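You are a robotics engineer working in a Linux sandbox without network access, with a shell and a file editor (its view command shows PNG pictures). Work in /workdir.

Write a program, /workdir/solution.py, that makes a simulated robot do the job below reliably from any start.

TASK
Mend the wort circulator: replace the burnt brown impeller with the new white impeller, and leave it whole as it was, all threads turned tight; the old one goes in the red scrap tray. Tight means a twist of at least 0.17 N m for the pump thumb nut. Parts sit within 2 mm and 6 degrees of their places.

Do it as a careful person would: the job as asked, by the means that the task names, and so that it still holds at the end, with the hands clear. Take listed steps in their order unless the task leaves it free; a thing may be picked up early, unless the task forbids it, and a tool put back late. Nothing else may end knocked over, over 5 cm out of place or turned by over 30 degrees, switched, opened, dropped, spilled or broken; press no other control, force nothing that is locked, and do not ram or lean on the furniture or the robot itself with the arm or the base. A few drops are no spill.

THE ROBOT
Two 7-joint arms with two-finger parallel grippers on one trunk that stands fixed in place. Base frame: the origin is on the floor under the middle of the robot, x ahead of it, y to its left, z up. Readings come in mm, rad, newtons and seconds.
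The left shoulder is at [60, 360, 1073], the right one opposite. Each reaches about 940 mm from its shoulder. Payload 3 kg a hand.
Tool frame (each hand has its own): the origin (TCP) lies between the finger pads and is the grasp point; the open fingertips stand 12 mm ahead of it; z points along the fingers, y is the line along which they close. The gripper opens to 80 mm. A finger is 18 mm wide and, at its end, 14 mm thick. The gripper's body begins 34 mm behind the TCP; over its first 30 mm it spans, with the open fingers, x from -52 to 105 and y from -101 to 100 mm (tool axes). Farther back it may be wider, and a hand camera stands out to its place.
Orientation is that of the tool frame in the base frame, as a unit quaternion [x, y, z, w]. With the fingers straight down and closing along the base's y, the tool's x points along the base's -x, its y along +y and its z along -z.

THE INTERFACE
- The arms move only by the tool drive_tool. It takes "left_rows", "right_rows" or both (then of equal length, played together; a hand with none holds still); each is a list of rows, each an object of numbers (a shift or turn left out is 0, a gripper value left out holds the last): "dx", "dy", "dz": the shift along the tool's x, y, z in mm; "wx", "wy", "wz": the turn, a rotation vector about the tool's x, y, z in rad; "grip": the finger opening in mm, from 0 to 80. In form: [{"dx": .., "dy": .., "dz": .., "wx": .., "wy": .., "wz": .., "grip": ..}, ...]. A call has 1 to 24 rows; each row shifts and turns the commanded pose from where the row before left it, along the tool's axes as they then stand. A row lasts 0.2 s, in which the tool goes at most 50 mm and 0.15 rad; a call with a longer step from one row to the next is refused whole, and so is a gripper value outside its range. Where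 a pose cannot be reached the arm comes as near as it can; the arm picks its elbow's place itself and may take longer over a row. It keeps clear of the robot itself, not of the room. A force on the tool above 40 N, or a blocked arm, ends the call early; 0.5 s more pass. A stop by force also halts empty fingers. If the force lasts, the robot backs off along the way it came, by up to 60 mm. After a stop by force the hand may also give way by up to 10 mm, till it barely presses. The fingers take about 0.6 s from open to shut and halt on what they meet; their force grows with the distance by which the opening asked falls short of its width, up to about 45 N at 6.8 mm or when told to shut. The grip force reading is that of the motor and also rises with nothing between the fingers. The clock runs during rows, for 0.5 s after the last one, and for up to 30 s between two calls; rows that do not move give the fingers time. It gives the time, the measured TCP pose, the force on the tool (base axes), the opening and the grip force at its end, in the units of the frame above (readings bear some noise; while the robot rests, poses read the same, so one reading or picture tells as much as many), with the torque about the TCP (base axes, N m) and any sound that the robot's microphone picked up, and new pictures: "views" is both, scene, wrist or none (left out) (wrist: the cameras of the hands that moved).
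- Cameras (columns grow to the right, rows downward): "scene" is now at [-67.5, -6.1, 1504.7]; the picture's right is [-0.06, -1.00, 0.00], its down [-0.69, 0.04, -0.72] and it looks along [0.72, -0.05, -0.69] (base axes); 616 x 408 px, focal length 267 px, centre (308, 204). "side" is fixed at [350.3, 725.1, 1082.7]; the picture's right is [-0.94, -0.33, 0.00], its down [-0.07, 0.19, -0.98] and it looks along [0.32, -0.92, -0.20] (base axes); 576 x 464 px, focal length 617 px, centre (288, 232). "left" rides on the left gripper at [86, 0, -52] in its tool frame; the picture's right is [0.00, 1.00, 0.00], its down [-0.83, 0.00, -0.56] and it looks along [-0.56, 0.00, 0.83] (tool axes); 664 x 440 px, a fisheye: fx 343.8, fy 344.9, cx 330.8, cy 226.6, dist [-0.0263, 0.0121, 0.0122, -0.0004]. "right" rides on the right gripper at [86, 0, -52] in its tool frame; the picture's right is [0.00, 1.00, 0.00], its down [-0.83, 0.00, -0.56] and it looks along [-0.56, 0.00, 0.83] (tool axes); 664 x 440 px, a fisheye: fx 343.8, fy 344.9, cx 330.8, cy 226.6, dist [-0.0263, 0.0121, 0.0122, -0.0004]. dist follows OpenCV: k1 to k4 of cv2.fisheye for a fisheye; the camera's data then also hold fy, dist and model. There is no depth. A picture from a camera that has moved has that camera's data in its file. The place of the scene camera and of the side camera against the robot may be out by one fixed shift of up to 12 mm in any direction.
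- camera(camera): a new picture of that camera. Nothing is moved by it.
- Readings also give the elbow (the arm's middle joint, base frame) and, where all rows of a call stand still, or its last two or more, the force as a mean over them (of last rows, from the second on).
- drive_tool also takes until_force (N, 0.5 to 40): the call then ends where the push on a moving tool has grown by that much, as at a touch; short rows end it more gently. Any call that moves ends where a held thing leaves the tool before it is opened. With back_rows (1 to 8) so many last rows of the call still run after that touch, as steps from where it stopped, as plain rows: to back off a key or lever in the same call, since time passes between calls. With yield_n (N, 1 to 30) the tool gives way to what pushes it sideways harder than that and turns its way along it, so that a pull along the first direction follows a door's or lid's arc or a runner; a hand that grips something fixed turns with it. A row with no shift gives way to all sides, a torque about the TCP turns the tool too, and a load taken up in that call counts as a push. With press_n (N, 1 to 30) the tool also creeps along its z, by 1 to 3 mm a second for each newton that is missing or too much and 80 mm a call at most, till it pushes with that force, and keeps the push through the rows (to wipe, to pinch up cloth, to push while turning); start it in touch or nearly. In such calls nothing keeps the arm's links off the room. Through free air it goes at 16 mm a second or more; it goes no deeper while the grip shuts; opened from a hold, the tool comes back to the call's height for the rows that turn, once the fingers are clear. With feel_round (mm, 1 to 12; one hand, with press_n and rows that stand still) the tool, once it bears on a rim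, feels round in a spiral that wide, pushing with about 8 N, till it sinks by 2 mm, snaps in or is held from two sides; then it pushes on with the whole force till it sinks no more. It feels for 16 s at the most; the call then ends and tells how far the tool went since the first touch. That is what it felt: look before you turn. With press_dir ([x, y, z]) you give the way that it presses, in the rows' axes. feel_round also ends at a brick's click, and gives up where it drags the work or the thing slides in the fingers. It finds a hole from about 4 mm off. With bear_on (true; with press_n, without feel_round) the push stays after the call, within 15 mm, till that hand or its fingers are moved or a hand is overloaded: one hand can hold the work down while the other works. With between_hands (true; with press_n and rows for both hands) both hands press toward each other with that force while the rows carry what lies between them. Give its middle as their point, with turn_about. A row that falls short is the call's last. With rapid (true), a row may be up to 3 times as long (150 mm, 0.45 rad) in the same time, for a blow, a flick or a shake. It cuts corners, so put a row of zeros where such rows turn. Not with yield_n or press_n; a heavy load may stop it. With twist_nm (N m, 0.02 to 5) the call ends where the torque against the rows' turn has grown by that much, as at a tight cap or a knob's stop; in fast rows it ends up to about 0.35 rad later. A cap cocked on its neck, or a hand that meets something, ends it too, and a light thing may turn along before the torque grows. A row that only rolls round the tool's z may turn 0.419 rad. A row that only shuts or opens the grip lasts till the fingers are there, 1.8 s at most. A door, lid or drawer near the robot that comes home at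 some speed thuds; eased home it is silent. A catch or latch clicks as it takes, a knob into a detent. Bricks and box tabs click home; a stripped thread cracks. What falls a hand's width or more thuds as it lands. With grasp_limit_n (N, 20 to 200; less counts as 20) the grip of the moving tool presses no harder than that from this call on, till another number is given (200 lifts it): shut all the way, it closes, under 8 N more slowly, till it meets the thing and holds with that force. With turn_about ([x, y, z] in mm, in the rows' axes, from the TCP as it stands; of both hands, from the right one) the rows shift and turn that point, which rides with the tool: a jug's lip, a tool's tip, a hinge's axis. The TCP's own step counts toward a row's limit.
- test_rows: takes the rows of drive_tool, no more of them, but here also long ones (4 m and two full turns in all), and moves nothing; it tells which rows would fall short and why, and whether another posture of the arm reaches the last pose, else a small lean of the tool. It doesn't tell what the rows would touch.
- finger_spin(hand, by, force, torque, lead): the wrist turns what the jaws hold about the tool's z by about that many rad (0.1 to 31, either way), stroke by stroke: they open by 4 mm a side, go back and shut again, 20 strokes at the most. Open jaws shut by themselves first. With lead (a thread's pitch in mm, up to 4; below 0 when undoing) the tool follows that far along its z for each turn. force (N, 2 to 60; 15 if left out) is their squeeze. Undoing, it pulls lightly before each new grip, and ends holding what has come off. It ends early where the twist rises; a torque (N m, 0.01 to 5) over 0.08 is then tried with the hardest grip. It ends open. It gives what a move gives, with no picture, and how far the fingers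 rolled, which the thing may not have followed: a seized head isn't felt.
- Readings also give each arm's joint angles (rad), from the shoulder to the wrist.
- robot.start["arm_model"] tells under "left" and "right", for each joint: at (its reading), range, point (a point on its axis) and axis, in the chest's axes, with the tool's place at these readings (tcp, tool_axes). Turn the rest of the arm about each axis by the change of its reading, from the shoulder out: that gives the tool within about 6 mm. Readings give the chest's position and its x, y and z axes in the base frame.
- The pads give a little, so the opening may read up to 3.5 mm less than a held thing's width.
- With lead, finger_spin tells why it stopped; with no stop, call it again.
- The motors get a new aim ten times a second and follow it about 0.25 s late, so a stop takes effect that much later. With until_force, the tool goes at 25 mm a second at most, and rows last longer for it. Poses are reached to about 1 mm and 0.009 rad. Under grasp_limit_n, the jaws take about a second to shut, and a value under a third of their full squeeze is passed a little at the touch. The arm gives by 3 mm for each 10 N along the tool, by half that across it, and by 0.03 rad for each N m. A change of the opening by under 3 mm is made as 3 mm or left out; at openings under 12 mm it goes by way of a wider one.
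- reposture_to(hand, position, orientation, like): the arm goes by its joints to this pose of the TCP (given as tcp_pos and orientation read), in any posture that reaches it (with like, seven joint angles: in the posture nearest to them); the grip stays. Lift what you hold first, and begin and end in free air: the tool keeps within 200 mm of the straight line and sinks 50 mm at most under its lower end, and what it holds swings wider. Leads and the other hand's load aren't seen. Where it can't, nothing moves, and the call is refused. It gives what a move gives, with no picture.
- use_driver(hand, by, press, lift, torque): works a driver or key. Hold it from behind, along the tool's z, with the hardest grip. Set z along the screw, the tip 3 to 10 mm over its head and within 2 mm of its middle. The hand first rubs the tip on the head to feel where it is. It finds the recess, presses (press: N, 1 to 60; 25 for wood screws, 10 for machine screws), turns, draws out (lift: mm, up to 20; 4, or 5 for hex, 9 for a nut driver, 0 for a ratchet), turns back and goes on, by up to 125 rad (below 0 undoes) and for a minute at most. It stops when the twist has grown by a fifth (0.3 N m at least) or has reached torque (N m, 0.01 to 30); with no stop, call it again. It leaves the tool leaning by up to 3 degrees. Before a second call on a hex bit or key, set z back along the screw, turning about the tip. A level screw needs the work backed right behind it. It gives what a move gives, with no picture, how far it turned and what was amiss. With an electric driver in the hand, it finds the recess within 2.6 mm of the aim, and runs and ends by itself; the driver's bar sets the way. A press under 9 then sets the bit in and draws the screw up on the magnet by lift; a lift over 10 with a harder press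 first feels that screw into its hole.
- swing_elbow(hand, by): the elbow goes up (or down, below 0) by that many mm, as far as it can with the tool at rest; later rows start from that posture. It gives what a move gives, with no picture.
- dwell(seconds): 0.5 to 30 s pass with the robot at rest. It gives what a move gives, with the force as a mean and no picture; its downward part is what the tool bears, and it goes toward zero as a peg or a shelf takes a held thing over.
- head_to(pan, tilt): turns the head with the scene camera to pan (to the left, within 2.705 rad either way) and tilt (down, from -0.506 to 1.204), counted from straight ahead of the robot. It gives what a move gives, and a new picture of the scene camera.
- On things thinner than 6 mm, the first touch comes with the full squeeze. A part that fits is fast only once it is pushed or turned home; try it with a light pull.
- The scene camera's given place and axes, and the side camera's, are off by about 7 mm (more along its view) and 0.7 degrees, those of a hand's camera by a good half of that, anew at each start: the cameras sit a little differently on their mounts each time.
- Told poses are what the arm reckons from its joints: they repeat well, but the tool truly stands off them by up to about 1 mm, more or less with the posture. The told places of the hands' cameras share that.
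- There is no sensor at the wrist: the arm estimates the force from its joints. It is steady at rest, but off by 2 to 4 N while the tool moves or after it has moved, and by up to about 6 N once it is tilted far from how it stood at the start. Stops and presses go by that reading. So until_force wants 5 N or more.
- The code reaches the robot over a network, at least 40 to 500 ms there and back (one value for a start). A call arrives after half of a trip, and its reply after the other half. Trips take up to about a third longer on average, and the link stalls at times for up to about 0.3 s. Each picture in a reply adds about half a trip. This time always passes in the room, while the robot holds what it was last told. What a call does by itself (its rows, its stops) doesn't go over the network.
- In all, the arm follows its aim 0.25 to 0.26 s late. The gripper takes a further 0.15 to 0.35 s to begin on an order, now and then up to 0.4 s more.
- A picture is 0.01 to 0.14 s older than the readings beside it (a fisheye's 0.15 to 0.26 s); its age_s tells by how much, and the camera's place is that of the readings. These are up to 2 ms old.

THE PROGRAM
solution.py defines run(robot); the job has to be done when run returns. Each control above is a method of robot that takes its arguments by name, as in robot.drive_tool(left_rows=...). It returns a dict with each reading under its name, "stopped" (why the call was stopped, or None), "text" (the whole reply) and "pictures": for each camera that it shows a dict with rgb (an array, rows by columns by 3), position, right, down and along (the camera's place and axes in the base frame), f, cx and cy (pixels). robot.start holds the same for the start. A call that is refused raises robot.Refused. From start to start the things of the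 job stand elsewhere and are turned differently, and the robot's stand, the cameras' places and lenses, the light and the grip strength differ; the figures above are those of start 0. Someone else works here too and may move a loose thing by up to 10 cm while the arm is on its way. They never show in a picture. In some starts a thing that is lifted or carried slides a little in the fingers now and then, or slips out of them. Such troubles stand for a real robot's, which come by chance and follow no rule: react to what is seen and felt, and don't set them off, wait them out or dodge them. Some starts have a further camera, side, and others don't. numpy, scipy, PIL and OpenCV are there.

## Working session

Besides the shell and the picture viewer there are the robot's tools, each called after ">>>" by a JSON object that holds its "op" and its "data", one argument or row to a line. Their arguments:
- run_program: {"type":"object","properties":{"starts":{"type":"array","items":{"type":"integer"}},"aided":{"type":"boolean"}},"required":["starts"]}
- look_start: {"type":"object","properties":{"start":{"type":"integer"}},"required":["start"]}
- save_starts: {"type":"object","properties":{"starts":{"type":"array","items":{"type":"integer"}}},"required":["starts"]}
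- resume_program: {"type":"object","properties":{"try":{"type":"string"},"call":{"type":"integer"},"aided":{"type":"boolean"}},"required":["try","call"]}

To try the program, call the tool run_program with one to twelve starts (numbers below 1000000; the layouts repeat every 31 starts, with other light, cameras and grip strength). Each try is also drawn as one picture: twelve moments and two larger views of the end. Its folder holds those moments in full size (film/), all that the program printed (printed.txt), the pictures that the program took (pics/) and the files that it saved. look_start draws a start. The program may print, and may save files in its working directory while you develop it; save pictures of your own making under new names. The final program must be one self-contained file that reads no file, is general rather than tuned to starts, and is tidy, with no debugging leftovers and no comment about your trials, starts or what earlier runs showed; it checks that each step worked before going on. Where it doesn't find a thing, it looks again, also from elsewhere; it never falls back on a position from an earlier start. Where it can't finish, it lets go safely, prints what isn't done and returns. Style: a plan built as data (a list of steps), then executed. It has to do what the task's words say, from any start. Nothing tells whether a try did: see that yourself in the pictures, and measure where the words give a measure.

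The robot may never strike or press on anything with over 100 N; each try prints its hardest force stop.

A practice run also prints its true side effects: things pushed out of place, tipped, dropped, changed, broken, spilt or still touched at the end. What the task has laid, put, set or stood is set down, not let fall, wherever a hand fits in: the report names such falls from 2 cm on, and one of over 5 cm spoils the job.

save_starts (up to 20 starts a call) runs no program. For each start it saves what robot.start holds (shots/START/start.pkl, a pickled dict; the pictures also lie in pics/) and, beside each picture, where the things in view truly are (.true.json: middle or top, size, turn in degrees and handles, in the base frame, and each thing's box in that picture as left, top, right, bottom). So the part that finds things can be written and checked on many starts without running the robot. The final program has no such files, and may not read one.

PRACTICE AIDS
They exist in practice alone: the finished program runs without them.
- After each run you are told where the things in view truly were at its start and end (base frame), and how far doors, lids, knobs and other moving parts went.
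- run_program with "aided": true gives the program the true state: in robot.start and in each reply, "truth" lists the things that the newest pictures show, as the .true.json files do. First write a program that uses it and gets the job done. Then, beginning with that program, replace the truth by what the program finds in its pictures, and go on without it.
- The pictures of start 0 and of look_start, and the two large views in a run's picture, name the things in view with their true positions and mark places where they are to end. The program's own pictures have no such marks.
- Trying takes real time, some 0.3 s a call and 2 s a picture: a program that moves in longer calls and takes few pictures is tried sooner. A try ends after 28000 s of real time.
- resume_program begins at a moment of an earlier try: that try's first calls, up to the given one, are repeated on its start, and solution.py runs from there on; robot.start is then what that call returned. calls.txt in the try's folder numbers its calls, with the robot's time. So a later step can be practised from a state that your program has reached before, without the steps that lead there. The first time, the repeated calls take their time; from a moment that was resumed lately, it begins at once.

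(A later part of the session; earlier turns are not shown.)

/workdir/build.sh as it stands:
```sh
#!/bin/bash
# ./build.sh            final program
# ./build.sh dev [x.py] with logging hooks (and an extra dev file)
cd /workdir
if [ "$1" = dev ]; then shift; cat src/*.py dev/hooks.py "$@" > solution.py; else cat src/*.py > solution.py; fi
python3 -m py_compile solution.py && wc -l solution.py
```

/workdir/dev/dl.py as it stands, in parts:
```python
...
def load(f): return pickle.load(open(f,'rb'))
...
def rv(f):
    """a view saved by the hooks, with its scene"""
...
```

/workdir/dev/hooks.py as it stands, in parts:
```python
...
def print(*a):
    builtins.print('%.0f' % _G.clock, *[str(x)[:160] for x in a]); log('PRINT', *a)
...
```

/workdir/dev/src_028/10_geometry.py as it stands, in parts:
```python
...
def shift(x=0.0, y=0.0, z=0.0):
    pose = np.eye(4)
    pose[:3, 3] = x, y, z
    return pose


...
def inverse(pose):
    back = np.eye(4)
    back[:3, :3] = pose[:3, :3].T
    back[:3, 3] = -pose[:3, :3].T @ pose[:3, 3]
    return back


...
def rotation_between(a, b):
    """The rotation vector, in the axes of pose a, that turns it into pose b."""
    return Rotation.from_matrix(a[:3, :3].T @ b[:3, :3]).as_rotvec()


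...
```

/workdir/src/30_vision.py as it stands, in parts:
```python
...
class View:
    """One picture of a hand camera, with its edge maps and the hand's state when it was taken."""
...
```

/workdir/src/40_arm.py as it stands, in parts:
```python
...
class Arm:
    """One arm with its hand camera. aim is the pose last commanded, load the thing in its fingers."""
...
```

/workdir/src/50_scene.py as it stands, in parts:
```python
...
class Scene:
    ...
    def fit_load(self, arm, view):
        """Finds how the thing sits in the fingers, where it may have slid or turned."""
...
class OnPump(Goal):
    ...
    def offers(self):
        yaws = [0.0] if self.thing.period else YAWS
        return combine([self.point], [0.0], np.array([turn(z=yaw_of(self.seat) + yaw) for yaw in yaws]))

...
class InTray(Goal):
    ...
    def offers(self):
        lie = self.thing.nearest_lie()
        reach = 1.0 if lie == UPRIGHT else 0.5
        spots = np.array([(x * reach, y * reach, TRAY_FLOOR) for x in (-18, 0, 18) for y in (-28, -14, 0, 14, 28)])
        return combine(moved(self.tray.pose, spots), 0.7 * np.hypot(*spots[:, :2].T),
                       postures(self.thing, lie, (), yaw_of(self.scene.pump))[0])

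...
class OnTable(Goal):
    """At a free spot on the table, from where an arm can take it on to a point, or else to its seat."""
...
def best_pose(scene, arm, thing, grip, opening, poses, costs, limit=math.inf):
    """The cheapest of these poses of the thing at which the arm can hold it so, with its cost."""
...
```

```bash
cd /workdir && cat src/30_vision.py
```

```text
# ---------------------------------------------------------------- pictures

DIRECTIONS = np.array([(math.cos(angle), math.sin(angle)) for angle in np.arange(6) * math.pi / 6])


class View:
    """One picture of a hand camera, with its edge maps and the hand's state when it was taken."""

    def __init__(self, picture, tool, opening, mount):
        self.tool, self.camera, self.fingers = tool, tool @ mount, hand_shape(round(opening))
        self.focus = np.array([picture['f'], picture['fy']], float)
        self.centre = np.array([picture['cx'], picture['cy']], float)
        self.bend = [*picture['dist'][::-1], 1]
        rgb = np.asarray(picture['rgb'], np.float32)
        self.size = np.array(rgb.shape[1::-1])
        smooth = cv2.GaussianBlur(rgb, (0, 0), 0.7)
        light = np.sqrt(cv2.GaussianBlur(rgb.mean(2), (0, 0), 4) + 10)[..., None]
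        across, down = self.slopes = [cv2.Sobel(smooth, cv2.CV_32F, *order) / light for order in ((1, 0), (0, 1))]
        power = (across ** 2 + down ** 2).sum(2)
        self.grain = max(math.sqrt(np.percentile(power, 30)), 0.3)
        self.bearing = np.dstack([(across ** 2 - down ** 2).sum(2), 2 * (across * down).sum(2)])
        self.bearing /= (power + (3 * self.grain) ** 2)[..., None]
        colour = cv2.GaussianBlur(rgb, (0, 0), 1.2) + 1
        ratios = colour[..., 1:] / colour[..., :1]
        greyish = (np.abs(np.log(ratios)) < 0.4).all(2) & (colour[..., 1] > 40)
        self.ratios = ratios / (np.median(ratios[greyish], axis=0) if greyish.any() else 1)
        self.maps = {}

    def tinted(self, tint):
        if tint not in self.maps:
            low, high = np.array(TINTS[tint]).T
            self.maps[tint] = ((self.ratios > low) & (self.ratios < high)).all(2).astype(np.float32)
        return self.maps[tint]

    def bearings(self, blur):
        """The directions of the edges as doubled angles, spread over so many pixels."""
        blur = round(2 * min(max(blur, 0.5), 6)) / 2
        if blur not in self.maps:
            self.maps[blur] = cv2.GaussianBlur(self.bearing, (0, 0), blur) * math.hypot(1, blur / 1.5)
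        return self.maps[blur]

    def busy(self, points, radius):
        """The share of the picture round each point, out to this many mm, that is taken up by edges."""
        size = 2 * round(radius * self.focus[0] / np.linalg.norm(points.mean(0) - self.camera[:3, 3]) / 4) * 2 + 1
        if ('busy', size) not in self.maps:
            edges = np.linalg.norm(self.bearings(1), axis=2) > 0.45
            self.maps['busy', size] = cv2.blur(edges.astype(np.float32), (size, size))
        return sample(self.maps['busy', size], self.pixels(points)[None])[0]

    def project(self, points):
        """Pixels of points given in the camera's axes."""
        aside = np.hypot(points[..., 0], points[..., 1]) + 1e-9
        angle = np.arctan2(aside, points[..., 2])
        reach = angle * np.polyval(self.bend, np.minimum(angle, 1.3) ** 2)
        return points[..., :2] * (reach / aside)[..., None] * self.focus + self.centre

    def pixels(self, points):
        return self.project(moved(inverse(self.camera), points))

    def rays(self, pixels):
        """Directions in the base frame along which these pixels look."""
        flat = (np.asarray(pixels, float) - self.centre) / self.focus
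        angle = reach = np.hypot(flat[..., 0], flat[..., 1]) + 1e-9
        for _ in range(6):
            angle = reach / np.polyval(self.bend, np.minimum(angle, 1.3) ** 2)
        rays = np.concatenate([flat * (np.sin(angle) / reach)[..., None], np.cos(angle)[..., None]], -1)
        return rays @ self.camera[:3, :3].T

    def inside(self, pixels, margin=6):
        within = ((pixels >= margin) & (pixels < self.size - margin)).all(-1)
        return within & (np.linalg.norm((pixels - self.centre) / self.focus, axis=-1) < 1.07)

    def shows(self, points, others=()):
        """Which of these points lie in the picture with neither the hand nor other things before them."""
        seen = self.inside(self.pixels(points))
        for shape, pose in [(self.fingers, self.tool), *others]:
            back = inverse(pose)
            seen &= ~shape.hides(moved(back, points), moved(back, self.camera[:3, 3]))
        return seen

    def outline(self, shape, pose, others=()):
        """The shape's visible edge points in its own axes, with their pixels and edge normals."""
        edges = shape.outline(moved(inverse(pose), self.camera[:3, 3]))
        edges = edges[self.shows(moved(pose, edges[:, :3]), others)]
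        pixels = self.pixels(moved(pose, edges[:, :3]))
        along = self.pixels(moved(pose, edges[:, :3] + 0.1 * edges[:, 3:])) - pixels
        along /= np.linalg.norm(along, axis=1, keepdims=True) + 1e-9
        return edges[:, :3], pixels, along[:, ::-1] * (1, -1)

    def nearest_edges(self, pixels, normals, reach):
        """How far along each normal the likeliest edge lies, and how clear it is (0 to 1)."""
        steps = np.arange(-2 * reach - 1, 2 * reach + 1.01, 0.5)
        tangents = normals[:, ::-1] * (1, -1)
        spots = pixels[:, None] + steps[None, :, None] * normals[:, None]
        slopes = [sum(sample(slope, spots + side * tangents[:, None]) for side in (-1.2, 0, 1.2)) / 3
                  for slope in self.slopes]
        across, along = (np.linalg.norm(slopes[0] * way[:, None, :1] + slopes[1] * way[:, None, 1:], axis=2)
                         for way in (normals, tangents))
        before, here, after = across[:, :-2], across[:, 1:-1], across[:, 2:]
        strength = np.maximum(here - 1.5 * along[:, 1:-1], 0) ** 2
        clear = strength / (strength + (2.5 * self.grain) ** 2) * ((here >= before) & (here > after))
        liking = clear * here ** 0.3 * np.exp(-0.5 * (steps[1:-1] / reach) ** 2)
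        best = np.arange(len(pixels)), liking.argmax(1)
        curve = np.minimum(before[best] - 2 * here[best] + after[best], -1e-6)
        offset = steps[1:-1][best[1]] + 0.25 * np.clip((before[best] - after[best]) / curve, -1, 1)
        return offset, clear[best]

    def explained(self, pixels, normals, others):
        """Which of these edge points would show as well if only the other things were there."""
        taken = np.zeros(len(pixels), bool)
        for _, theirs, their_normals in (self.outline(shape, pose) for shape, pose in others):
            apart = pixels[:, None] - theirs
            taken |= ((np.abs(normals @ their_normals.T) > 0.93) & (np.abs(apart).max(2) < 3.5)
                      & (np.abs((apart * their_normals).sum(2)) < 2)).any(1)
        return taken

    def agreement(self, shape, pose, others=()):
        """The share of the shape's own outline that the picture shows, and how many points were tried.

        It is the share in the direction that fares worst, so that one long edge cannot pass for a shape.
        """
        _, pixels, normals = self.outline(shape, pose, others)
        own = ~self.explained(pixels, normals, others)
        pixels, normals = pixels[own], normals[own]
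        if len(pixels) < 12:
            return 0.0, len(pixels)
        offset, clear = self.nearest_edges(pixels, normals, 1.0)
        _, cell, crowd = np.unique(pixels // 3 @ (1, 1000), return_inverse=True, return_counts=True)
        weights = (DIRECTIONS @ normals.T) ** 2 / crowd[cell]
        return float(min(weights @ (clear * np.exp(-0.5 * offset ** 2)) / weights.sum(1))), len(pixels)


def sample(image, spots):
    return cv2.remap(image, spots.astype(np.float32), None, cv2.INTER_LINEAR, borderMode=cv2.BORDER_REPLICATE)


def fit(sights, arrange, spread, reaches=(4, 3, 2, 1.5, 1, 1), others=()):
    """Fits shapes' outlines to the edges in the pictures.

    sights lists (view, shape). arrange(values) gives, for each sight, the camera's pose and the
    shape's pose. The values start at 0 and are expected to lie within their spread.
    """
    spread = np.asarray(spread, float)
    values = np.zeros(len(spread))
    for reach in reaches:
        matches = []
        for (view, shape), (camera, pose) in zip(sights, arrange(values)):
            points, pixels, normals = view.outline(shape, view.camera @ inverse(camera) @ pose, others)
            offset, clear = view.nearest_edges(pixels, normals, reach) if len(points) else (np.zeros(0),) * 2
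            matches.append((view, points, normals, (pixels * normals).sum(1) + offset, clear))

        def misses(trial):
            return np.concatenate([
                (view.project(moved(inverse(camera) @ pose, points)) * normals).sum(1) - target
                for (view, points, normals, target, _), (camera, pose) in zip(matches, arrange(trial))])

        clear = np.concatenate([match[4] for match in matches])
        miss = misses(values)
        slope = np.column_stack([(misses(values + step) - miss) * 1e3 for step in np.diag(spread) / 1e3])
        change = np.zeros(len(spread))
        for _ in range(5):
            weight = clear / (1 + ((miss + slope @ change) / (0.6 * reach)) ** 2)
            weighed = slope.T * weight
            change = -np.linalg.solve(weighed @ slope + np.eye(len(spread)), weighed @ miss + values / spread)
        values = values + change * spread
    return values


def refine(views, shape, pose, axes, spread, others=(), reaches=(4, 3, 2, 1.5, 1, 1)):
    """The pose near the given one that fits best. spread: how far it may shift along and turn about the axes."""
    def nudged(values):
        return axes @ nudge(values) @ inverse(axes) @ pose

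    sights = [(view, shape) for view in views]
    return nudged(fit(sights, lambda values: [(view.camera, nudged(values)) for view in views],
                      spread, reaches, others))


def likeness(views, thing, pose, others):
    """How well the pictures bear out the thing at this pose, from 0 to 1."""
    shares, counts = np.array([view.agreement(thing.shape, pose, others) for view in views]).T
    core = moved(pose, thing.core)
    tints = np.concatenate([sample(view.tinted(thing.tint), view.pixels(core)[None])[0][view.shows(core, others)]
                            for view in views])
    if len(tints) < 4 or tints.mean() < 0.5:
        return 0.0
    return float(shares @ counts / (counts.sum() + 6))


TILE = 48.0
TILE_SHIFTS = np.array([(x, y, 0) for x, y in itertools.product(np.arange(-22.5, 23, 3), repeat=2)])


def sweep(views, thing, pose, shifts, others):
    """Slides the thing from the pose by these shifts. Gives the best score and the pose that has it."""
    core = moved(pose, thing.core)
    views = [view for view in views if view.shows(core).mean() > 0.3]
    tint = np.max([np.zeros(len(shifts))] + [
        sample(view.tinted(thing.tint), view.pixels(core + shifts[:, None])).mean(1) for view in views], axis=0)
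    shifts = shifts[tint > 0.45]
    if not len(shifts):
        return 0.0, pose
    total, seen = np.zeros(len(shifts)), 0
    for view in views:
        points, _, normals = view.outline(thing.shape, pose, others)
        count = len(points)
        if count < 20:
            continue
        points, normals = moved(pose, points[::count // 70 + 1]), normals[::count // 70 + 1]
        bearings = view.bearings(1.2 * view.focus[0] / gap(view.camera, pose))
        found, (across, down) = sample(bearings, view.pixels(points + shifts[:, None])), normals.T
        alike = np.clip(found[..., 0] * (across ** 2 - down ** 2) + found[..., 1] * 2 * across * down, -0.3, 0.5)
        weights = (normals @ DIRECTIONS.T) ** 2
        total += count * (alike @ weights / weights.sum(0)).min(1)
        seen += count
    return total.max() / math.sqrt(seen + 1), shift(*shifts[total.argmax()]) @ pose


def settle_on(views, thing, pose, others, loose=0):
    """Fits the thing near the pose. Gives its likeness and its pose.

    loose says by how many mm it may be off in any way; with 0 it keeps resting as it does.
    """
    reaches = (4, 3, 2, 1.5, 1, 1)
    if loose:
        spread, reaches = loose * np.array([1, 1, 1, 0.02, 0.02, 0.025]), (*range(loose, 4, -2), *reaches)
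    else:
        spread = (4, 4, 0.15, 0.002, 0.002, 0.1) if abs(pose[2, 2]) > 0.999 else (4, 4, 1, 0.03, 0.03, 0.15)
    pose = refine(views, thing.shape, pose, shift(*moved(pose, thing.middle)), spread, others, reaches)
    buried = any((shape.distance(moved(inverse(place) @ pose, thing.core)) < -1).mean() > 0.5
                 for shape, place in others)
    return (0.0 if buried else likeness(views, thing, pose, others)), pose


def stands_out(views, points):
    """Which points have edges all about them, in each picture that shows them."""
    shown = np.array([view.shows(points) for view in views])
    busy = np.array([view.busy(points, 25) > 0.25 for view in views])
    return shown.any(0) & (busy | ~shown).all(0)


def search(views, thing, rests, tiles, others, loose=0):
    """Tries these ways of resting on each tile, a middle and its shifts. Gives likenesses with their poses."""
    if thing.tint == 'plain' and not loose:
        tiles = [(middle, shifts[stands_out(views, middle + shifts + (0, 0, 25))]) for middle, shifts in tiles]
    swept = [sweep(views, thing, shift(*middle) @ rest, shifts, others)
             for middle, shifts in tiles if len(shifts) for rest in rests]
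    swept.sort(key=lambda found: -found[0])
    return [settle_on(views, thing, pose, others, loose) for score, pose in swept[:60 if loose else 12] if score > 0.5]


def bundle(views, shape, mount, pump, doubt):
    """The camera's place on the hand and the pump's pose that explain all these pictures together.

    doubt says by how many mm the pump's pose may be off.
    """
    def corrected(values):
        return mount @ nudge(values[:6]), pump @ shift(*values[6:9]) @ turn(z=values[9])

    def arrange(values):
        new_mount, new_pump = corrected(values)
        return [(view.tool @ new_mount, new_pump) for view in views]

    spread = 5, 5, 7, 0.01, 0.01, 0.01, doubt, doubt, doubt, doubt / 300
    return corrected(fit([(view, shape) for view in views], arrange, spread, (14, 10, 7, 5, 3, 2, 1.5, 1, 1)))


def pump_in(view):
    """Finds the whole pump by its pair of brass nuts. Gives the agreement and the pump's pose."""
    _, _, stats, middles = cv2.connectedComponentsWithStats(view.tinted('yellow').astype(np.uint8))
    blobs = [(ray / -ray[2], area) for ray, area in zip(view.rays(middles[1:]), stats[1:, cv2.CC_STAT_AREA])
             if area > 40 and ray[2] < -0.3]
    best = 0.0, None
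    for (a, area_a), (b, area_b) in itertools.combinations(blobs, 2):
        depth = 2 * STUD_Y / (np.linalg.norm(a - b) + 1e-9)
        sizes = [area / (math.pi * (12 * view.focus[0] / (depth * np.linalg.norm(ray))) ** 2)
                 for ray, area in ((a, area_a), (b, area_b))]
        if not (100 < depth < 550 and 0.25 < min(sizes) and 0.6 < max(sizes) < 1.8):
            continue
        middle = view.camera[:3, 3] + depth * (a + b) / 2 - (0, 0, NUT_SEAT + 11)
        ahead = np.array([(a - b)[1], (b - a)[0]])
        ahead *= np.sign(ahead @ middle[:2])
        pose = shift(*middle) @ turn(z=math.atan2(ahead[1], ahead[0]))
        pose = refine([view], WHOLE_PUMP, pose, pose @ shift(z=NUT_SEAT), (10, 10, 15, 0.01, 0.01, 0.1),
                      reaches=(8, 6, 4, 3, 2, 2, 1.5, 1, 1))
        share, count = view.agreement(WHOLE_PUMP, pose)
        if count > 500 and share > best[0]:
            best = share, shift(*pose[:3, 3]) @ turn(z=yaw_of(pose))
    return best


class Table:
    """A map of the table round the pump: its front edge, and where things stand that have no model."""

    CELL = 4.0
    XS, YS = np.arange(-280, 320, CELL), np.arange(-500, 440, CELL)

    def __init__(self, pump, views, known):
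        self.pump, self.back, self.z = pump, inverse(pump), pump[2, 3]
        xs, ys = np.meshgrid(self.XS, self.YS, indexing='ij')
        self.cells = moved(pump, np.dstack([xs, ys, 0 * xs]))
        flat = self.cells.reshape(-1, 3)
        covered = np.min([shape.distance(moved(inverse(pose), flat + (0, 0, 15))) for shape, pose in known], axis=0)
        seeds = (covered > 22) & (covered < 30)
        top = covered < 22
        for view in views:
            top |= self.bare_in(view, flat, seeds, known)
        top = cv2.morphologyEx(top.reshape(xs.shape).astype(np.uint8), cv2.MORPH_CLOSE, np.ones((5, 5))) > 0
        fronts = top.argmax(0)
        front = np.convolve(np.bincount(fronts[fronts > 0], minlength=3), (1, 1, 1), 'same').argmax()
        top[:front], top[front:front + 2] = True, top[front + 2]
        _, patches = cv2.connectedComponents((~top).astype(np.uint8))
        clutter = (patches > 0) & (np.bincount(patches.ravel())[patches] > 40)
        self.to_edge = self.distances(xs >= self.XS[front])
        self.to_clutter = self.distances(~clutter) - self.distances(clutter)
        self.spots = self.cells[::4, ::4][((self.to_edge > 35) & (self.to_clutter > 25) & (xs < 40))[::4, ::4]]

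    @staticmethod
    def bare_in(view, cells, seeds, known):
        """Which cells the picture shows as one plain surface with the ground round the known things."""
        edges = np.linalg.norm(view.bearings(1), axis=2) > 0.45
        plain = (~edges & (view.tinted('plain') > 0)).astype(np.uint8)
        _, regions = cv2.connectedComponents(cv2.morphologyEx(plain, cv2.MORPH_OPEN, np.ones((7, 7))), connectivity=4)
        seen = view.shows(cells, known)
        columns, rows = np.clip(view.pixels(cells).round().astype(int), 0, view.size - 1).T
        region = np.where(seen, regions[rows, columns], 0)
        votes = np.bincount(region[seeds], minlength=regions.max() + 1)
        votes[0] = 0
        return (votes > max(20, 0.15 * votes.max()))[region]

    def distances(self, mask):
        return self.CELL * cv2.distanceTransform(mask.astype(np.uint8), cv2.DIST_L2, 5)

    def look_up(self, chart, points):
        index = np.rint((moved(self.back, points)[..., :2] - (self.XS[0], self.YS[0])) / self.CELL).astype(int)
        index = np.clip(index, 0, np.array(chart.shape[:2]) - 1)
        return chart[index[..., 0], index[..., 1]]

    def clearance(self, points):
        """Room between points and the clutter, which is taken to rise steeply from its border."""
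        away = self.look_up(self.to_clutter, points)
        return np.maximum(away, 0.45 * (points[..., 2] - self.z - np.minimum(35 - 2 * away, 250)))
```

```bash
cd /workdir && printf '\ndel PLAN[4:]\n' > dev/stop.py && ./build.sh dev dev/stop.py
```

```text
1789 solution.py
```

>>> {"op": "run_program", "data": {
  "starts": [105],
  "aided": true
}}

```text
start 105: the program ran to its end; ended at 218 s after 63 calls; force stops 0; side effects: none; picture: runs/032_start105/film.png
truly, at the start (base frame, mm): white impeller middle [704.0, -321.0, 773.0], turned -152.0 degrees; steel pump head middle [731.0, 0.0, 837.0], turned -90.0 degrees; pump thumb nut middle [745.0, 52.0, 825.0], turned -90.0 degrees; pump thumb nut middle [745.0, -52.0, 825.0], turned -90.0 degrees; red scrap tray top [657.0, 260.0, 749.0], turned -96.0 degrees; red scrap tray middle [657.0, 260.0, 760.0], turned -96.0 degrees
truly, at the end (base frame, mm): white impeller middle [704.0, -321.0, 773.0], turned -152.0 degrees; steel pump head middle [731.0, 0.0, 837.0], turned -90.0 degrees; pump thumb nut middle [745.0, 52.0, 825.0], turned -90.0 degrees; pump thumb nut middle [706.0, -164.0, 753.0], turned -9.0 degrees; red scrap tray top [657.0, 260.0, 749.0], turned -96.0 degrees; leaflet middle [962.0, -224.0, 878.0], turned -90.0 degrees; red scrap tray middle [657.0, 260.0, 760.0], turned -96.0 degrees; cleaning powder tub middle [1030.0, 145.0, 782.0], turned -90.0 degrees
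218 Done: the new impeller is in, the pump is whole and tight, and the old impeller is in the tray.
```

View /workdir/runs/030_start105/pics/077_right.png

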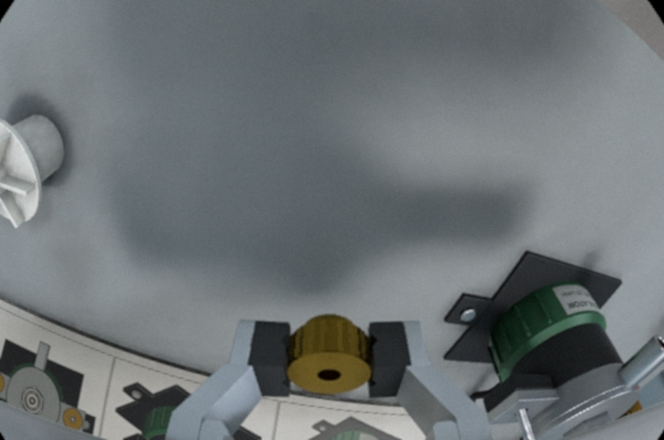

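```bash
cd /workdir && tail -32 runs/032_start105/log.txt | cut -c1-220; cat dev/dl.py; cat runs/030_start105/pics/077_right.json; ls runs/032_start105 runs/032_start105/pics
```

```text
  85.3    #35 r 24  [ -0.2 -52.6  90.4] y67 l-0 r0.1 F [ 0.   1.8 -0.1] Tz -0.12 o 32.0 0.0 
  93.1    #36 r 24  [ -0.3 -52.   90. ] y67 l0 r-0.1 F [-0.7  1.7  0.2] Tz -0.03 o 32.8 0.2 
 101.2    #37 r 24  [ -0.9 -53.   90.4] y67 l0 r-0.3 F [-0.3  1.1 -1.7] Tz -0.03 o 32.0 0.1 
 109.4    #38 r 24  [ -0.5 -52.5  91.2] y67 l-0 r-0.3 F [ 0.5  0.6 -0.5] Tz -0.15 o 32.0 0.1 
 117.9    #39 r 24  [ -0.5 -51.5  90.2] y67 l-0 r-0.5 F [-0.8  1.  -1.7] Tz -0.06 o 31.8 0.0 
 125.9    #40 r 24  [ -0.4 -52.5  91.1] y67 l-0 r-0.1 F [0.5 1.9 0.9] Tz -0.11 o 32.2 0.0 
 134.2    #41 r 24  [ -0.2 -52.5  90.9] y67 l-0 r-0.2 F [-1.3  2.3 -2.4] Tz -0.11 o 31.8 0.1 
 141.8    #42 r 24  [ -0.7 -52.3  91.3] y67 l0 r-0.2 F [-0.6  1.3 -0.5] Tz -0.07 o 32.2 0.1 
 150.2    #43 r 24  [ -1.  -52.4  90.6] y67 l-0 r-0.3 F [-0.9 -0.1  0.4] Tz -0.11 o 31.8 0.1 
 158.6    #44 r 24  [ -0.2 -52.   90.8] y67 l0 r-0.1 F [ 0.   1.9 -0.6] Tz -0.11 o 32.0 0.1 
 167.4    #45 r 24  [ -1.  -51.8  90.2] y67 l0 r-0.4 F [-1.8  0.7 -1.4] Tz -0.17 o 32.0 0.0 
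 174.8    #46 r 24  [ -0.3 -52.1  91. ] y67 l-0 r-0.3 F [ 0.1  0.6 -0.8] Tz -0.01 o 31.8 0.0 
 183.2    #47 r 24  [ -0.4 -52.4  91. ] y67 l0 r-0.2 F [-0.2 -0.3 -0.3] Tz -0.03 o 32.2 0.1 
 189.0    #48 r 16  [ -0.9 -51.5  90.7] y67 l0 r-0.3 F [-0.4  0.1 -1.1] Tz -0.05 o 32.2 0.1 
 197.5    #49 r 24  [ -0.8 -52.5  91.3] y67 l-0 r-0.2 F [-1.  -0.9 -1. ] Tz -0.1 o 32.0 0.1 
 198.3    #50 r 1  [  0.3 -52.2  91.9] y67 l-0 r-0.3 F [-1.8 -0.7 -0.3] Tz -0.1 o 32.0 0.0 
 199.6    #51 r 2  [  0.2 -52.1  92. ] y67 l-0 r-0.3 F [-2.   0.2 -0.5] Tz -0.1 o 23.0 33.9 
 201.4    #52 r 6 {'until_force': 8} [  0.1 -52.2  97.4] y67 l-0 r-0.3 F [-1.7  1.8 -1.5] Tz -0.12 o 23.0 34.1 
 201.4 ===  set the right nut aside
 202.9    #53 r 5 {'until_force': 30} [  0.  -52.2 114. ] y67 l-0 r-0.2 F [-1.   0.5 -0.2] Tz -0.23 o 23.0 34.6 
 206.5    #54 r 13  [ -39.6 -164.4   78.5] y15 l-0 r-0.2 F [ 1.2  2.1 -0.3] Tz -0.11 o 23.0 33.5 
 207.3  view v011 right [ -39.5 -164.    78.9] y15 l-0 r-0.2
 207.3   load right nut moved [-0.9  0.2 -0.7] [0.1 0.3 0. ] agree 0.70 | err [0.9 0.  0.4] true yaw -9.0 tilt 0
 207.3  carry right nut OnTable [ -40. -164.    0.] yaw15.0 tilt0.0
 208.5    #57 r 1  [ -40.2 -164.2   78. ] y15 l-0 r-0.1 F [0.5 1.  0.9] Tz -0.16 o 23.0 34.1 
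 213.9    #58 r 24 {'until_force': 7.0} [ -39.4 -164.2   18.2] y15 l-0 r-0.1 F [-1.6  0.6  0.9] Tz -0.08 o 23.0 34.3 
 215.3    #59 r 5 {'until_force': 7.0} [ -40.  -164.3   14. ] y15 l-0 r-0.1 F [-0.2 -0.4  0.8] Tz -0.07 o 23.0 33.8 STOP stopped in row 4 (right hand): the force on the tool changed by as much as was asked; the 
 216.4    #60 r 1  [ -40.  -164.3   13.9] y15 l-0 r-0.1 F [ 0.1 -0.1  0.3] Tz -0.06 o 39.0 0.0 
 217.4    #61 r 2  [ -40.3 -165.    64.1] y15 l-0 r-0.1 F [ 1.7 -1.  -0.5] Tz -0.09 o 39.0 0.1 
 218.2  view v012 right [ -40.3 -164.7   64.1] y15 l-0 r-0.1
 218.2   confirm right nut True [79 80 79 40] [ -39.3 -164.1   -0. ] yaw15.0 tilt0.0 | err [ 0.4 -0.4  0.2] true yaw -9.0 tilt 0 0.9s
 218.2 PRINT Done: the new impeller is in, the pump is whole and tight, and the old impeller is in the tray.
# dev loader on the real sources
import sys, pickle, glob, re, json, time
for _f in sorted(glob.glob('/workdir/src/*.py')): exec(compile(open(_f).read(),_f,'exec'))
np.set_printoptions(precision=2, suppress=True, linewidth=170)
def load(f): return pickle.load(open(f,'rb'))
def tcp(s,h):
    T=np.eye(4); T[:3,:3]=Rotation.from_quat(s[h+'_orientation']).as_matrix(); T[:3,3]=s[h+'_tcp_pos']; return T
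def campose(p):
    T=np.eye(4); T[:3,:3]=np.array([p['right'],p['down'],p['along']]).T; T[:3,3]=p['position']; return T
def view(f):
    s=load(f); h=s['cam']; v=View(s['pic'],tcp(s,h),s[h+'_opening'],inverse(tcp(s,h))@campose(s['pic'])); v.rgb=np.asarray(s['pic']['rgb'],np.float32); v.snap=s; v.name=f; return v
MT=load('/workdir/dev/mounts.pkl')
def cview(f):
    v=view(f); v.start=int(re.search(r'start(\d+)',f).group(1)); v.pump=MT[v.start][1]
    if v.snap['cam']=='right': v.camera=v.tool@MT[v.start][0]
    return v
def tr(v,name): return [t for t in v.snap['truth'] if name in t['name'] and 'centre' in t]
_s=open('/workdir/dev/dims.py').read(); exec(_s[_s.index('def draw('):_s.index('D=dict(')])
def rv(f):
    """a view saved by the hooks, with its scene"""
    s=load(f); pic=dict(s['pic']); pic['rgb']=cv2.imdecode(pic['png'],1)
    v=View(pic,s['tool'],s['opening'],s['mount']); v.rgb=np.asarray(pic['rgb'],np.float32); v.snap=s
    sc=Scene(); sc.pump=s['pump']
    for n,p in (s['poses'] or {}).items(): sc.things[n].pose=p
    import os
    tf=os.path.dirname(f)+'/table.pkl'
    if os.path.exists(tf): sc.table=Table.__new__(Table); sc.table.__dict__=load(tf)
    elif sc.pump is not None:
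        t=sc.table=Table.__new__(Table); t.pump=sc.pump; t.back=inverse(sc.pump); t.z=sc.pump[2,3]
        t.to_edge=t.to_clutter=np.full((len(Table.XS),len(Table.YS)),100.); t.spots=np.zeros((0,3))
    if sc.table is not None and not hasattr(sc.table,'cells'):
        xs,ys=np.meshgrid(Table.XS,Table.YS,indexing='ij'); t=sc.table; t.cells=moved(t.pump,np.dstack([xs,ys,0*xs]))
        t.spots=t.cells[::4,::4][((t.to_edge>35)&(t.to_clutter>25)&(xs<40))[::4,::4]]
    v.scene=sc
    return v
{"position": [622.8, -188.8, 875.3], "right": [-0.2787, 0.9604, -0.0016], "down": [0.7944, 0.2314, 0.5616], "along": [0.5397, 0.1553, -0.8273], "f": 343.8, "cx": 330.8, "cy": 226.6, "fy": 344.9, "dist": [-0.0263, 0.0121, 0.0122, -0.0004], "model": "fisheye", "age_s": 0.231}runs/032_start105:
calls.txt
film
film.png
log.txt
pics
printed.txt
solution.py
table.pkl
v000.pkl
v001.pkl
v002.pkl
v003.pkl
v004.pkl
v005.pkl
v006.pkl
v007.pkl
v008.pkl
v009.pkl
v010.pkl
v011.pkl
v012.pkl

runs/032_start105/pics:
000_left.json
000_left.png
000_right.json
000_right.png
000_scene.json
000_scene.png
000_side.json
000_side.png
004_right.json
004_right.png
008_right.json
008_right.png
011_right.json
011_right.png
015_right.json
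015_right.png
018_right.json
018_right.png
022_right.json
022_right.png
026_right.json
026_right.png
029_right.json
029_right.png
034_right.json
034_right.png
077_right.json
077_right.png
085_right.json
085_right.png
```

```bash
cd /workdir && cat > dev/t28.py <<'EOF'
exec(open('/workdir/dev/dl.py').read())
from PIL import Image
v=rv('runs/032_start105/v011.pkl'); sc=v.scene; s=v.snap
class R:
    def test_rows(self,**k): return {'text':'every row is in reach'}
def mkarm(side):
    a=Arm.__new__(Arm); a.robot=R(); a.side=side; a.outward=1 if side=='left' else -1
    a.shoulder=np.array([0,0,1073.1])+(60,360*a.outward,0); a.aim=v.tool; return a
arms=[mkarm('right'),mkarm('left')]; arm=arms[0]
nut=sc.things['right nut']; arm.load=nut; arm.width=23.2
# the failed try's picture
j=json.load(open('runs/030_start105/pics/077_right.json')); j['rgb']=np.asarray(Image.open('runs/030_start105/pics/077_right.png').convert('RGB'))
w=View(j,v.tool,23.0,s['mount']); arm.hold=s['hold']; print('hold before',arm.hold[:3,3]); sc.fit_load(arm,w); print('after',arm.hold[:3,3],np.degrees(rotation_between(s['hold'],arm.hold)))
h=arm.hold
poses,costs=OnTable(sc,nut,arms).offers(); print(len(poses))
for dz in np.arange(-1.5,1.01,0.1):
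    g=inverse(shift(z=dz)@h); t0=time.time()
    c,p=best_pose(sc,arm,nut,g,39.2,poses,costs)
    print('%.1f'%dz,'nut foot at tool z %.2f'%(h[2,3]+dz),c,None if p is None else (p[2,3]-sc.pump[2,3]).round(1),'%.1fs'%(time.time()-t0))
EOF
python3 dev/t28.py
```

```text
hold before [ 0.32 -0.09 14.52]
after [-1.    0.01 13.27] [0.01 0.17 0.  ]
13584
-1.5 nut foot at tool z 11.77 110.58525135090737 5.0 0.0s
-1.4 nut foot at tool z 11.87 110.58524469689849 5.0 0.0s
-1.3 nut foot at tool z 11.97 110.58523804288092 5.0 0.0s
-1.2 nut foot at tool z 12.07 110.58523138885465 5.0 0.0s
-1.1 nut foot at tool z 12.17 110.58522473481972 5.0 0.0s
-1.0 nut foot at tool z 12.27 110.58521808077609 5.0 0.0s
-0.9 nut foot at tool z 12.37 110.58521142672377 5.0 0.0s
-0.8 nut foot at tool z 12.47 110.58520477266278 5.0 0.0s
-0.7 nut foot at tool z 12.57 110.58519811859308 5.0 0.0s
-0.6 nut foot at tool z 12.67 110.58519146451471 5.0 0.0s
-0.5 nut foot at tool z 12.77 110.58518481042765 5.0 0.0s
-0.4 nut foot at tool z 12.87 110.5851781563319 5.0 0.0s
-0.3 nut foot at tool z 12.97 110.58517150222748 5.0 0.0s
-0.2 nut foot at tool z 13.07 110.58516484811436 5.0 0.0s
-0.1 nut foot at tool z 13.17 110.58515819399256 5.0 0.0s
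0.0 nut foot at tool z 13.27 inf None 0.0s
0.1 nut foot at tool z 13.37 inf None 0.0s
0.2 nut foot at tool z 13.47 35.622864861169134 0.0 0.5s
0.3 nut foot at tool z 13.57 35.22286835481559 0.0 0.4s
0.4 nut foot at tool z 13.67 34.822871848453815 0.0 0.4s
0.5 nut foot at tool z 13.77 34.4228753420829 0.0 0.3s
0.6 nut foot at tool z 13.87 34.02287883570375 0.0 0.3s
0.7 nut foot at tool z 13.97 33.622882329315914 0.0 0.2s
0.8 nut foot at tool z 14.07 33.22288582291894 0.0 0.2s
0.9 nut foot at tool z 14.17 32.82288931651374 0.0 0.2s
1.0 nut foot at tool z 14.27 32.42289281009939 0.0 0.1s
```

```bash
cd /workdir && cat src/10_geometry.py | sed -n 1,200p; ls src; cat dev/ed.py; cat dev/t14.py; cat dev/t16.py
```

```text
"""Mends the wort circulator: nuts and head off, impeller changed, head and nuts on again.

Lengths are in mm and angles in rad. A pose is a 4 x 4 matrix, in the base frame unless said
otherwise. Parts are found by fitting the edges of simple solid models to the hand cameras' pictures.
"""
import contextlib
import functools
import itertools
import math
import types

import cv2
import numpy as np
from scipy.spatial.transform import Rotation


class Trouble(Exception):
    """A step cannot be finished."""


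class Mishap(Trouble):
    """Something went wrong that another attempt may put right."""


# ---------------------------------------------------------------- geometry

def shift(x=0.0, y=0.0, z=0.0):
    pose = np.eye(4)
    pose[:3, 3] = x, y, z
    return pose


def turn(x=0.0, y=0.0, z=0.0):
    """The pose that turns by this rotation vector."""
    pose = np.eye(4)
    pose[:3, :3] = cv2.Rodrigues(np.array([x, y, z], float))[0]
    return pose


def nudge(six):
    return shift(*six[:3]) @ turn(*six[3:])


def about(point, change):
    """The same change, with its turn made about a point."""
    return shift(*point) @ change @ shift(*-np.asarray(point))


def inverse(pose):
    back = np.eye(4)
    back[:3, :3] = pose[:3, :3].T
    back[:3, 3] = -pose[:3, :3].T @ pose[:3, 3]
    return back


def moved(pose, points):
    return np.asarray(points, float) @ pose[:3, :3].T + pose[:3, 3]


def rotation_between(a, b):
    """The rotation vector, in the axes of pose a, that turns it into pose b."""
    return Rotation.from_matrix(a[:3, :3].T @ b[:3, :3]).as_rotvec()


def gap(a, b):
    return float(np.linalg.norm(a[:3, 3] - b[:3, 3]))


def flat_gap(a, b):
    return float(np.linalg.norm(a[:2, 3] - b[:2, 3]))


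def yaw_of(pose):
    return math.atan2(pose[1, 0], pose[0, 0])


def tilt_of(pose):
    return math.acos(np.clip(pose[2, 2], -1, 1))


def wrapped(angle):
    return (angle + math.pi) % (2 * math.pi) - math.pi


# ---------------------------------------------------------------- solids and their edges

EDGE_STEP = 1.5
SKIN = 0.35


def spaced(low, high, step):
    return np.linspace(low, high, math.ceil((high - low) / step) + 1)


def line_samples(a, b):
    a, b = np.array(a, float), np.array(b, float)
    length = np.linalg.norm(b - a)
    count = max(1, int(length / EDGE_STEP))
    points = a + np.outer((np.arange(count) + 0.5) / count, b - a)
    return np.hstack([points, np.tile((b - a) / length, (count, 1))])


def circle_samples(radius, z):
    count = max(16, int(2 * math.pi * radius / EDGE_STEP))
    angle = (np.arange(count) + 0.5) * 2 * math.pi / count
    cos, sin = np.cos(angle), np.sin(angle)
    return np.column_stack([radius * cos, radius * sin, np.full(count, z), -sin, cos, np.zeros(count)])


def span(start, ray, low, high):
    """The stretch of each ray, as multiples of it, that lies between two bounds."""
    ray = np.where(np.abs(ray) < 1e-9, 1e-9, ray)
    a, b = (low - start) / ray, (high - start) / ray
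    return np.minimum(a, b), np.maximum(a, b)


def box_hides(points, eye, low, high):
    near, far = span(points, eye - points, low, high)
    return np.maximum(near.max(1), 0) < np.minimum(far.min(1), 1)


def box_distance(points, low, high):
    out = np.maximum(low - points, points - high)
    return np.linalg.norm(np.maximum(out, 0), axis=1) + np.minimum(out.max(1), 0)


class Rod:
    """A cylinder along the z of its place.

    `shows` names the edges to look for (foot, top, sides), `stops` what it is in the way of.
    """

    def __init__(self, radius, foot, top, shows='foot top sides', place=np.eye(4), stops='hand eye'):
        self.radius, self.foot, self.top = radius, foot, top
        self.shows, self.place, self.stops = shows, place, stops
        self.rims = [circle_samples(radius, z) for name, z in (('foot', foot), ('top', top)) if name in shows]

    def edges(self, eye):
        away = math.hypot(eye[0], eye[1])
        if 'sides' not in self.shows or away <= self.radius:
            return self.rims
        angles = math.atan2(eye[1], eye[0]) + np.array([-1, 1]) * math.acos(self.radius / away)
        return self.rims + [line_samples((x, y, self.foot), (x, y, self.top))
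                            for x, y in self.radius * np.column_stack([np.cos(angles), np.sin(angles)])]

    def hides(self, points, eye):
        ray = eye - points
        a = (ray[:, :2] ** 2).sum(1) + 1e-9
        b = (ray[:, :2] * points[:, :2]).sum(1)
        square = b * b - a * ((points[:, :2] ** 2).sum(1) - (self.radius - SKIN) ** 2)
        root = np.sqrt(np.maximum(square, 0))
        near, far = span(points[:, 2], ray[:, 2], self.foot + SKIN, self.top - SKIN)
        near, far = np.maximum(near, (-b - root) / a), np.minimum(far, (-b + root) / a)
        return (square > 0) & (np.maximum(near, 0) < np.minimum(far, 1))

    def surface(self):
        angles = np.linspace(0, 2 * math.pi, 24 if self.radius > 15 else 8, endpoint=False)
        rim = self.radius * np.column_stack([np.cos(angles), np.sin(angles)])
        return np.array([(*spot, z) for z in spaced(self.foot, self.top, max(16, self.radius)) for spot in rim])

    def distance(self, points):
        out = np.hypot(points[:, 0], points[:, 1]) - self.radius
        up = np.maximum(self.foot - points[:, 2], points[:, 2] - self.top)
        return np.hypot(np.maximum(out, 0), np.maximum(up, 0)) + np.minimum(np.maximum(out, up), 0)


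class Slab:
    """A box in the axes of its place. Its edges to look for are its outline and those of its top."""

    def __init__(self, xs, ys, zs, shows='outline top', place=np.eye(4), stops='hand eye'):
        self.bounds = np.sort(np.array([xs, ys, zs], float), axis=1)
        self.low, self.high = self.bounds.T
        self.shows, self.place, self.stops, self.lines = shows, place, stops, []
        for axes in itertools.combinations(range(3), 2) if shows else ():
            for ends in itertools.product((0, 1), repeat=2):
                start, stop = self.low.copy(), self.high.copy()
                start[list(axes)] = stop[list(axes)] = self.bounds[axes, ends]
                self.lines.append((list(zip(axes, ends)), line_samples(start, stop)))

    def edges(self, eye):
        facing = np.column_stack([eye < self.low, eye > self.high])
        return [line for faces, line in self.lines
                if facing[faces[0]] != facing[faces[1]] or ('top' in self.shows and (2, 1) in faces)]

    def hides(self, points, eye):
        return box_hides(points, eye, self.low + SKIN, self.high - SKIN)

    def surface(self):
        grid = np.array(list(itertools.product(*(spaced(*bound, 12) for bound in self.bounds))))
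        return grid[self.distance(grid) > -0.01]

    def distance(self, points):
        return box_distance(points, self.low, self.high)


def ring(radius, z, place=np.eye(4)):
    """A circle drawn on a face, such as the mouth of a hole."""
    return Rod(radius, z, z, 'top', place, stops='')


10_geometry.py
20_things.py
30_vision.py
40_arm.py
50_scene.py
60_job.py
def sub(f,a,b):
    f='/workdir/'+f; s=open(f).read(); assert s.count(a)==1,(f,s.count(a),a); open(f,'w').write(s.replace(a,b))
def between(f,a,b,new):
    f='/workdir/'+f; s=open(f).read(); i=s.index(a); j=s.index(b,i); open(f,'w').write(s[:i]+new+s[j:])
G,T,V,A,S,J=['src/'+n for n in ('10_geometry.py','20_things.py','30_vision.py','40_arm.py','50_scene.py','60_job.py')]
# offline planner on the state after the survey of saved runs:  t14.py GLOB
exec(open('/workdir/dev/dl.py').read())
class R:
    def test_rows(s,**k): return {'text':'every row is in reach'}
def ft(P,T):
    T=inverse(P)@T; y = math.atan2(-T[0, 1], T[1, 1]); r = np.degrees(rotation_between(pointing_down(y), T))
    return '%s y%.0f l%.0f' % (T[:3, 3].round(), math.degrees(y), r[1])
for d in sorted(glob.glob('/workdir/runs/'+sys.argv[1])):
    st=int(d.split('start')[-1])
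    L=open(d+'/log.txt').read(); n=int(re.search(r'view v(\d+)',L[L.index('unscrew the right'):]).group(1))
    sc=rv(d+'/v%03d.pkl'%n).scene; P=sc.pump
    s=load('shots/%d/start.pkl'%(st if st<40 else st%31)); arms=[Arm(R(),s,h) for h in ('right','left')]
    print('--',st)
    for n,kind in (('right nut',OnTable),('left nut',OnTable),('head',OnTable),('old impeller',InTray),('new impeller',OnPump),('head',OnPump),('right nut',OnPump),('left nut',OnPump)):
        T=sc.things[n]; goal=kind(sc,T,arms)
        for k in range(4):
            t0=time.time()
            stages=Job.stages(types.SimpleNamespace(scene=sc,arms=arms),T,goal)
            for g in stages:
                p=plan_pick(sc,[(arms[0],0),(arms[1],90)],T,g)
                if p: break
            if not p: print(n,'NO PLAN'); break
            arm,stance,grip,w,op=p
            c,pose=best_pose(sc,arm,T,grip,w+FINGER_ROOM,*g.offers())
            if isinstance(g,OnTable) or arm.side=='left' or '-v' in sys.argv:
                print('%-12s %-7s'%(n,type(g).__name__),arm.side,ft(P,stance@grip),'->',ft(P,pose@grip),'cost %.0f'%c,'%.1fs'%(time.time()-t0), g.margins(g.charts(),np.zeros((1,3)),pose).round() if isinstance(g,OnTable) else '')
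            T.pose=pose
            if g is goal: break
# offline recovery planner: t16.py RUNGLOB thing lie N
exec(open('/workdir/dev/dl.py').read())
cv2.setNumThreads(1)
class R:
    n=0
    def test_rows(s,**k): R.n+=1; return {'text':'every row is in reach'}
def ft(P,T):
    T=inverse(P)@T; y = math.atan2(-T[0, 1], T[1, 1]); r = np.degrees(rotation_between(pointing_down(y), T))
    return '%s y%.0f l%.0f r%.0f' % (T[:3, 3].round().astype(int), math.degrees(y), r[1], r[0])
rng=np.random.default_rng(1)
name,lie,N=sys.argv[2],eval(sys.argv[3]),int(sys.argv[4])
ds=sorted(glob.glob('/workdir/runs/'+sys.argv[1]))
key={'left nut':'put the left nut on','right nut':'put the right nut on','head':'put the head back','new impeller':'fit the new','old impeller':'put the old'}[name]
ds=[d for d in ds if re.search('===  '+key+'(.|\n)*view v',open(d+'/log.txt').read())]
for it in range(N):
    d=ds[it%len(ds)]; st=int(d.split('start')[-1])
    L=open(d+'/log.txt').read(); n=int(re.search(r'view v(\d+)',L[L.index('===  '+key):]).group(1))
    sc=rv(d+'/v%03d.pkl'%n).scene; P=sc.pump
    s=load('shots/%d/start.pkl'%(st if st<40 else st%31)); arms=[Arm(R(),s,h) for h in ('right','left')]
    T=sc.things[name]; a,b=T.place(),P[:3,3] if 'old' not in name else sc.things['tray'].place()
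    while True:
        u=rng.random(); xy=(a*u+b*(1-u))[:2]+rng.normal(0,35,2)
        T.pose=shift(*xy,P[2,3])@turn(z=rng.random()*6.3)@T.resting(lying(*lie))
        pts=moved(T.pose,T.shape.points)
        if sc.room(T.shape,T.pose,sc.solids(T))>0 and sc.table.look_up(sc.table.to_edge,pts).min()>0 and sc.table.look_up(sc.table.to_clutter,pts).min()>0: break
    print('--',st,moved(inverse(P),T.place()).round(),'room %.0f'%sc.room(T.shape,T.pose,sc.solids(T)),'clutter %.0f'%sc.table.look_up(sc.table.to_clutter,pts).min(),'yaw %.0f'%math.degrees(math.atan2(*(inverse(P)@T.pose)[1::-1,2])))
    goal=(InTray if 'old' in name else OnPump)(sc,T,arms); job=types.SimpleNamespace(scene=sc,arms=arms)
    for k in range(6):
        t0=time.time(); R.n=0
        for g in Job.stages(job,T,goal):
            p=plan_pick(sc,[(arms[0],0),(arms[1],90)],T,g)
            if p: break
        if not p: print('   NO PLAN %.0fs'%(time.time()-t0)); break
        arm,stance,grip,w,op=p
        c,pose=best_pose(sc,arm,T,grip,w+FINGER_ROOM,*g.offers()); T.pose=pose; lie2=getattr(g,'lie',T.nearest_lie())
        if g is not goal or arm.side=='left' or '-v' in sys.argv: print('  ',type(g).__name__,lie2,'sway %.0f'%T.off_balance(lie2),arm.side[0],'w',w,ft(P,stance@grip),'->',ft(P,pose@grip),'cost %.0f'%c,'%.0fs'%(time.time()-t0),R.n,flush=True)
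        if g is goal: break
        ax=np.cross(T.pose[:3,:3]@lying(lie2[0],lie2[1] if T.period else math.degrees(math.atan2(-T.pose[2,1],-T.pose[2,0])))[2,:3],(0,0,1)); n_=np.linalg.norm(ax)
        Rm=turn(*(ax/max(n_,1e-9)*math.asin(min(n_,1))))@T.pose; Rm[:3,3]=0
        T.pose=shift(*T.place()[:2],P[2,3])@T.resting(Rm)
```

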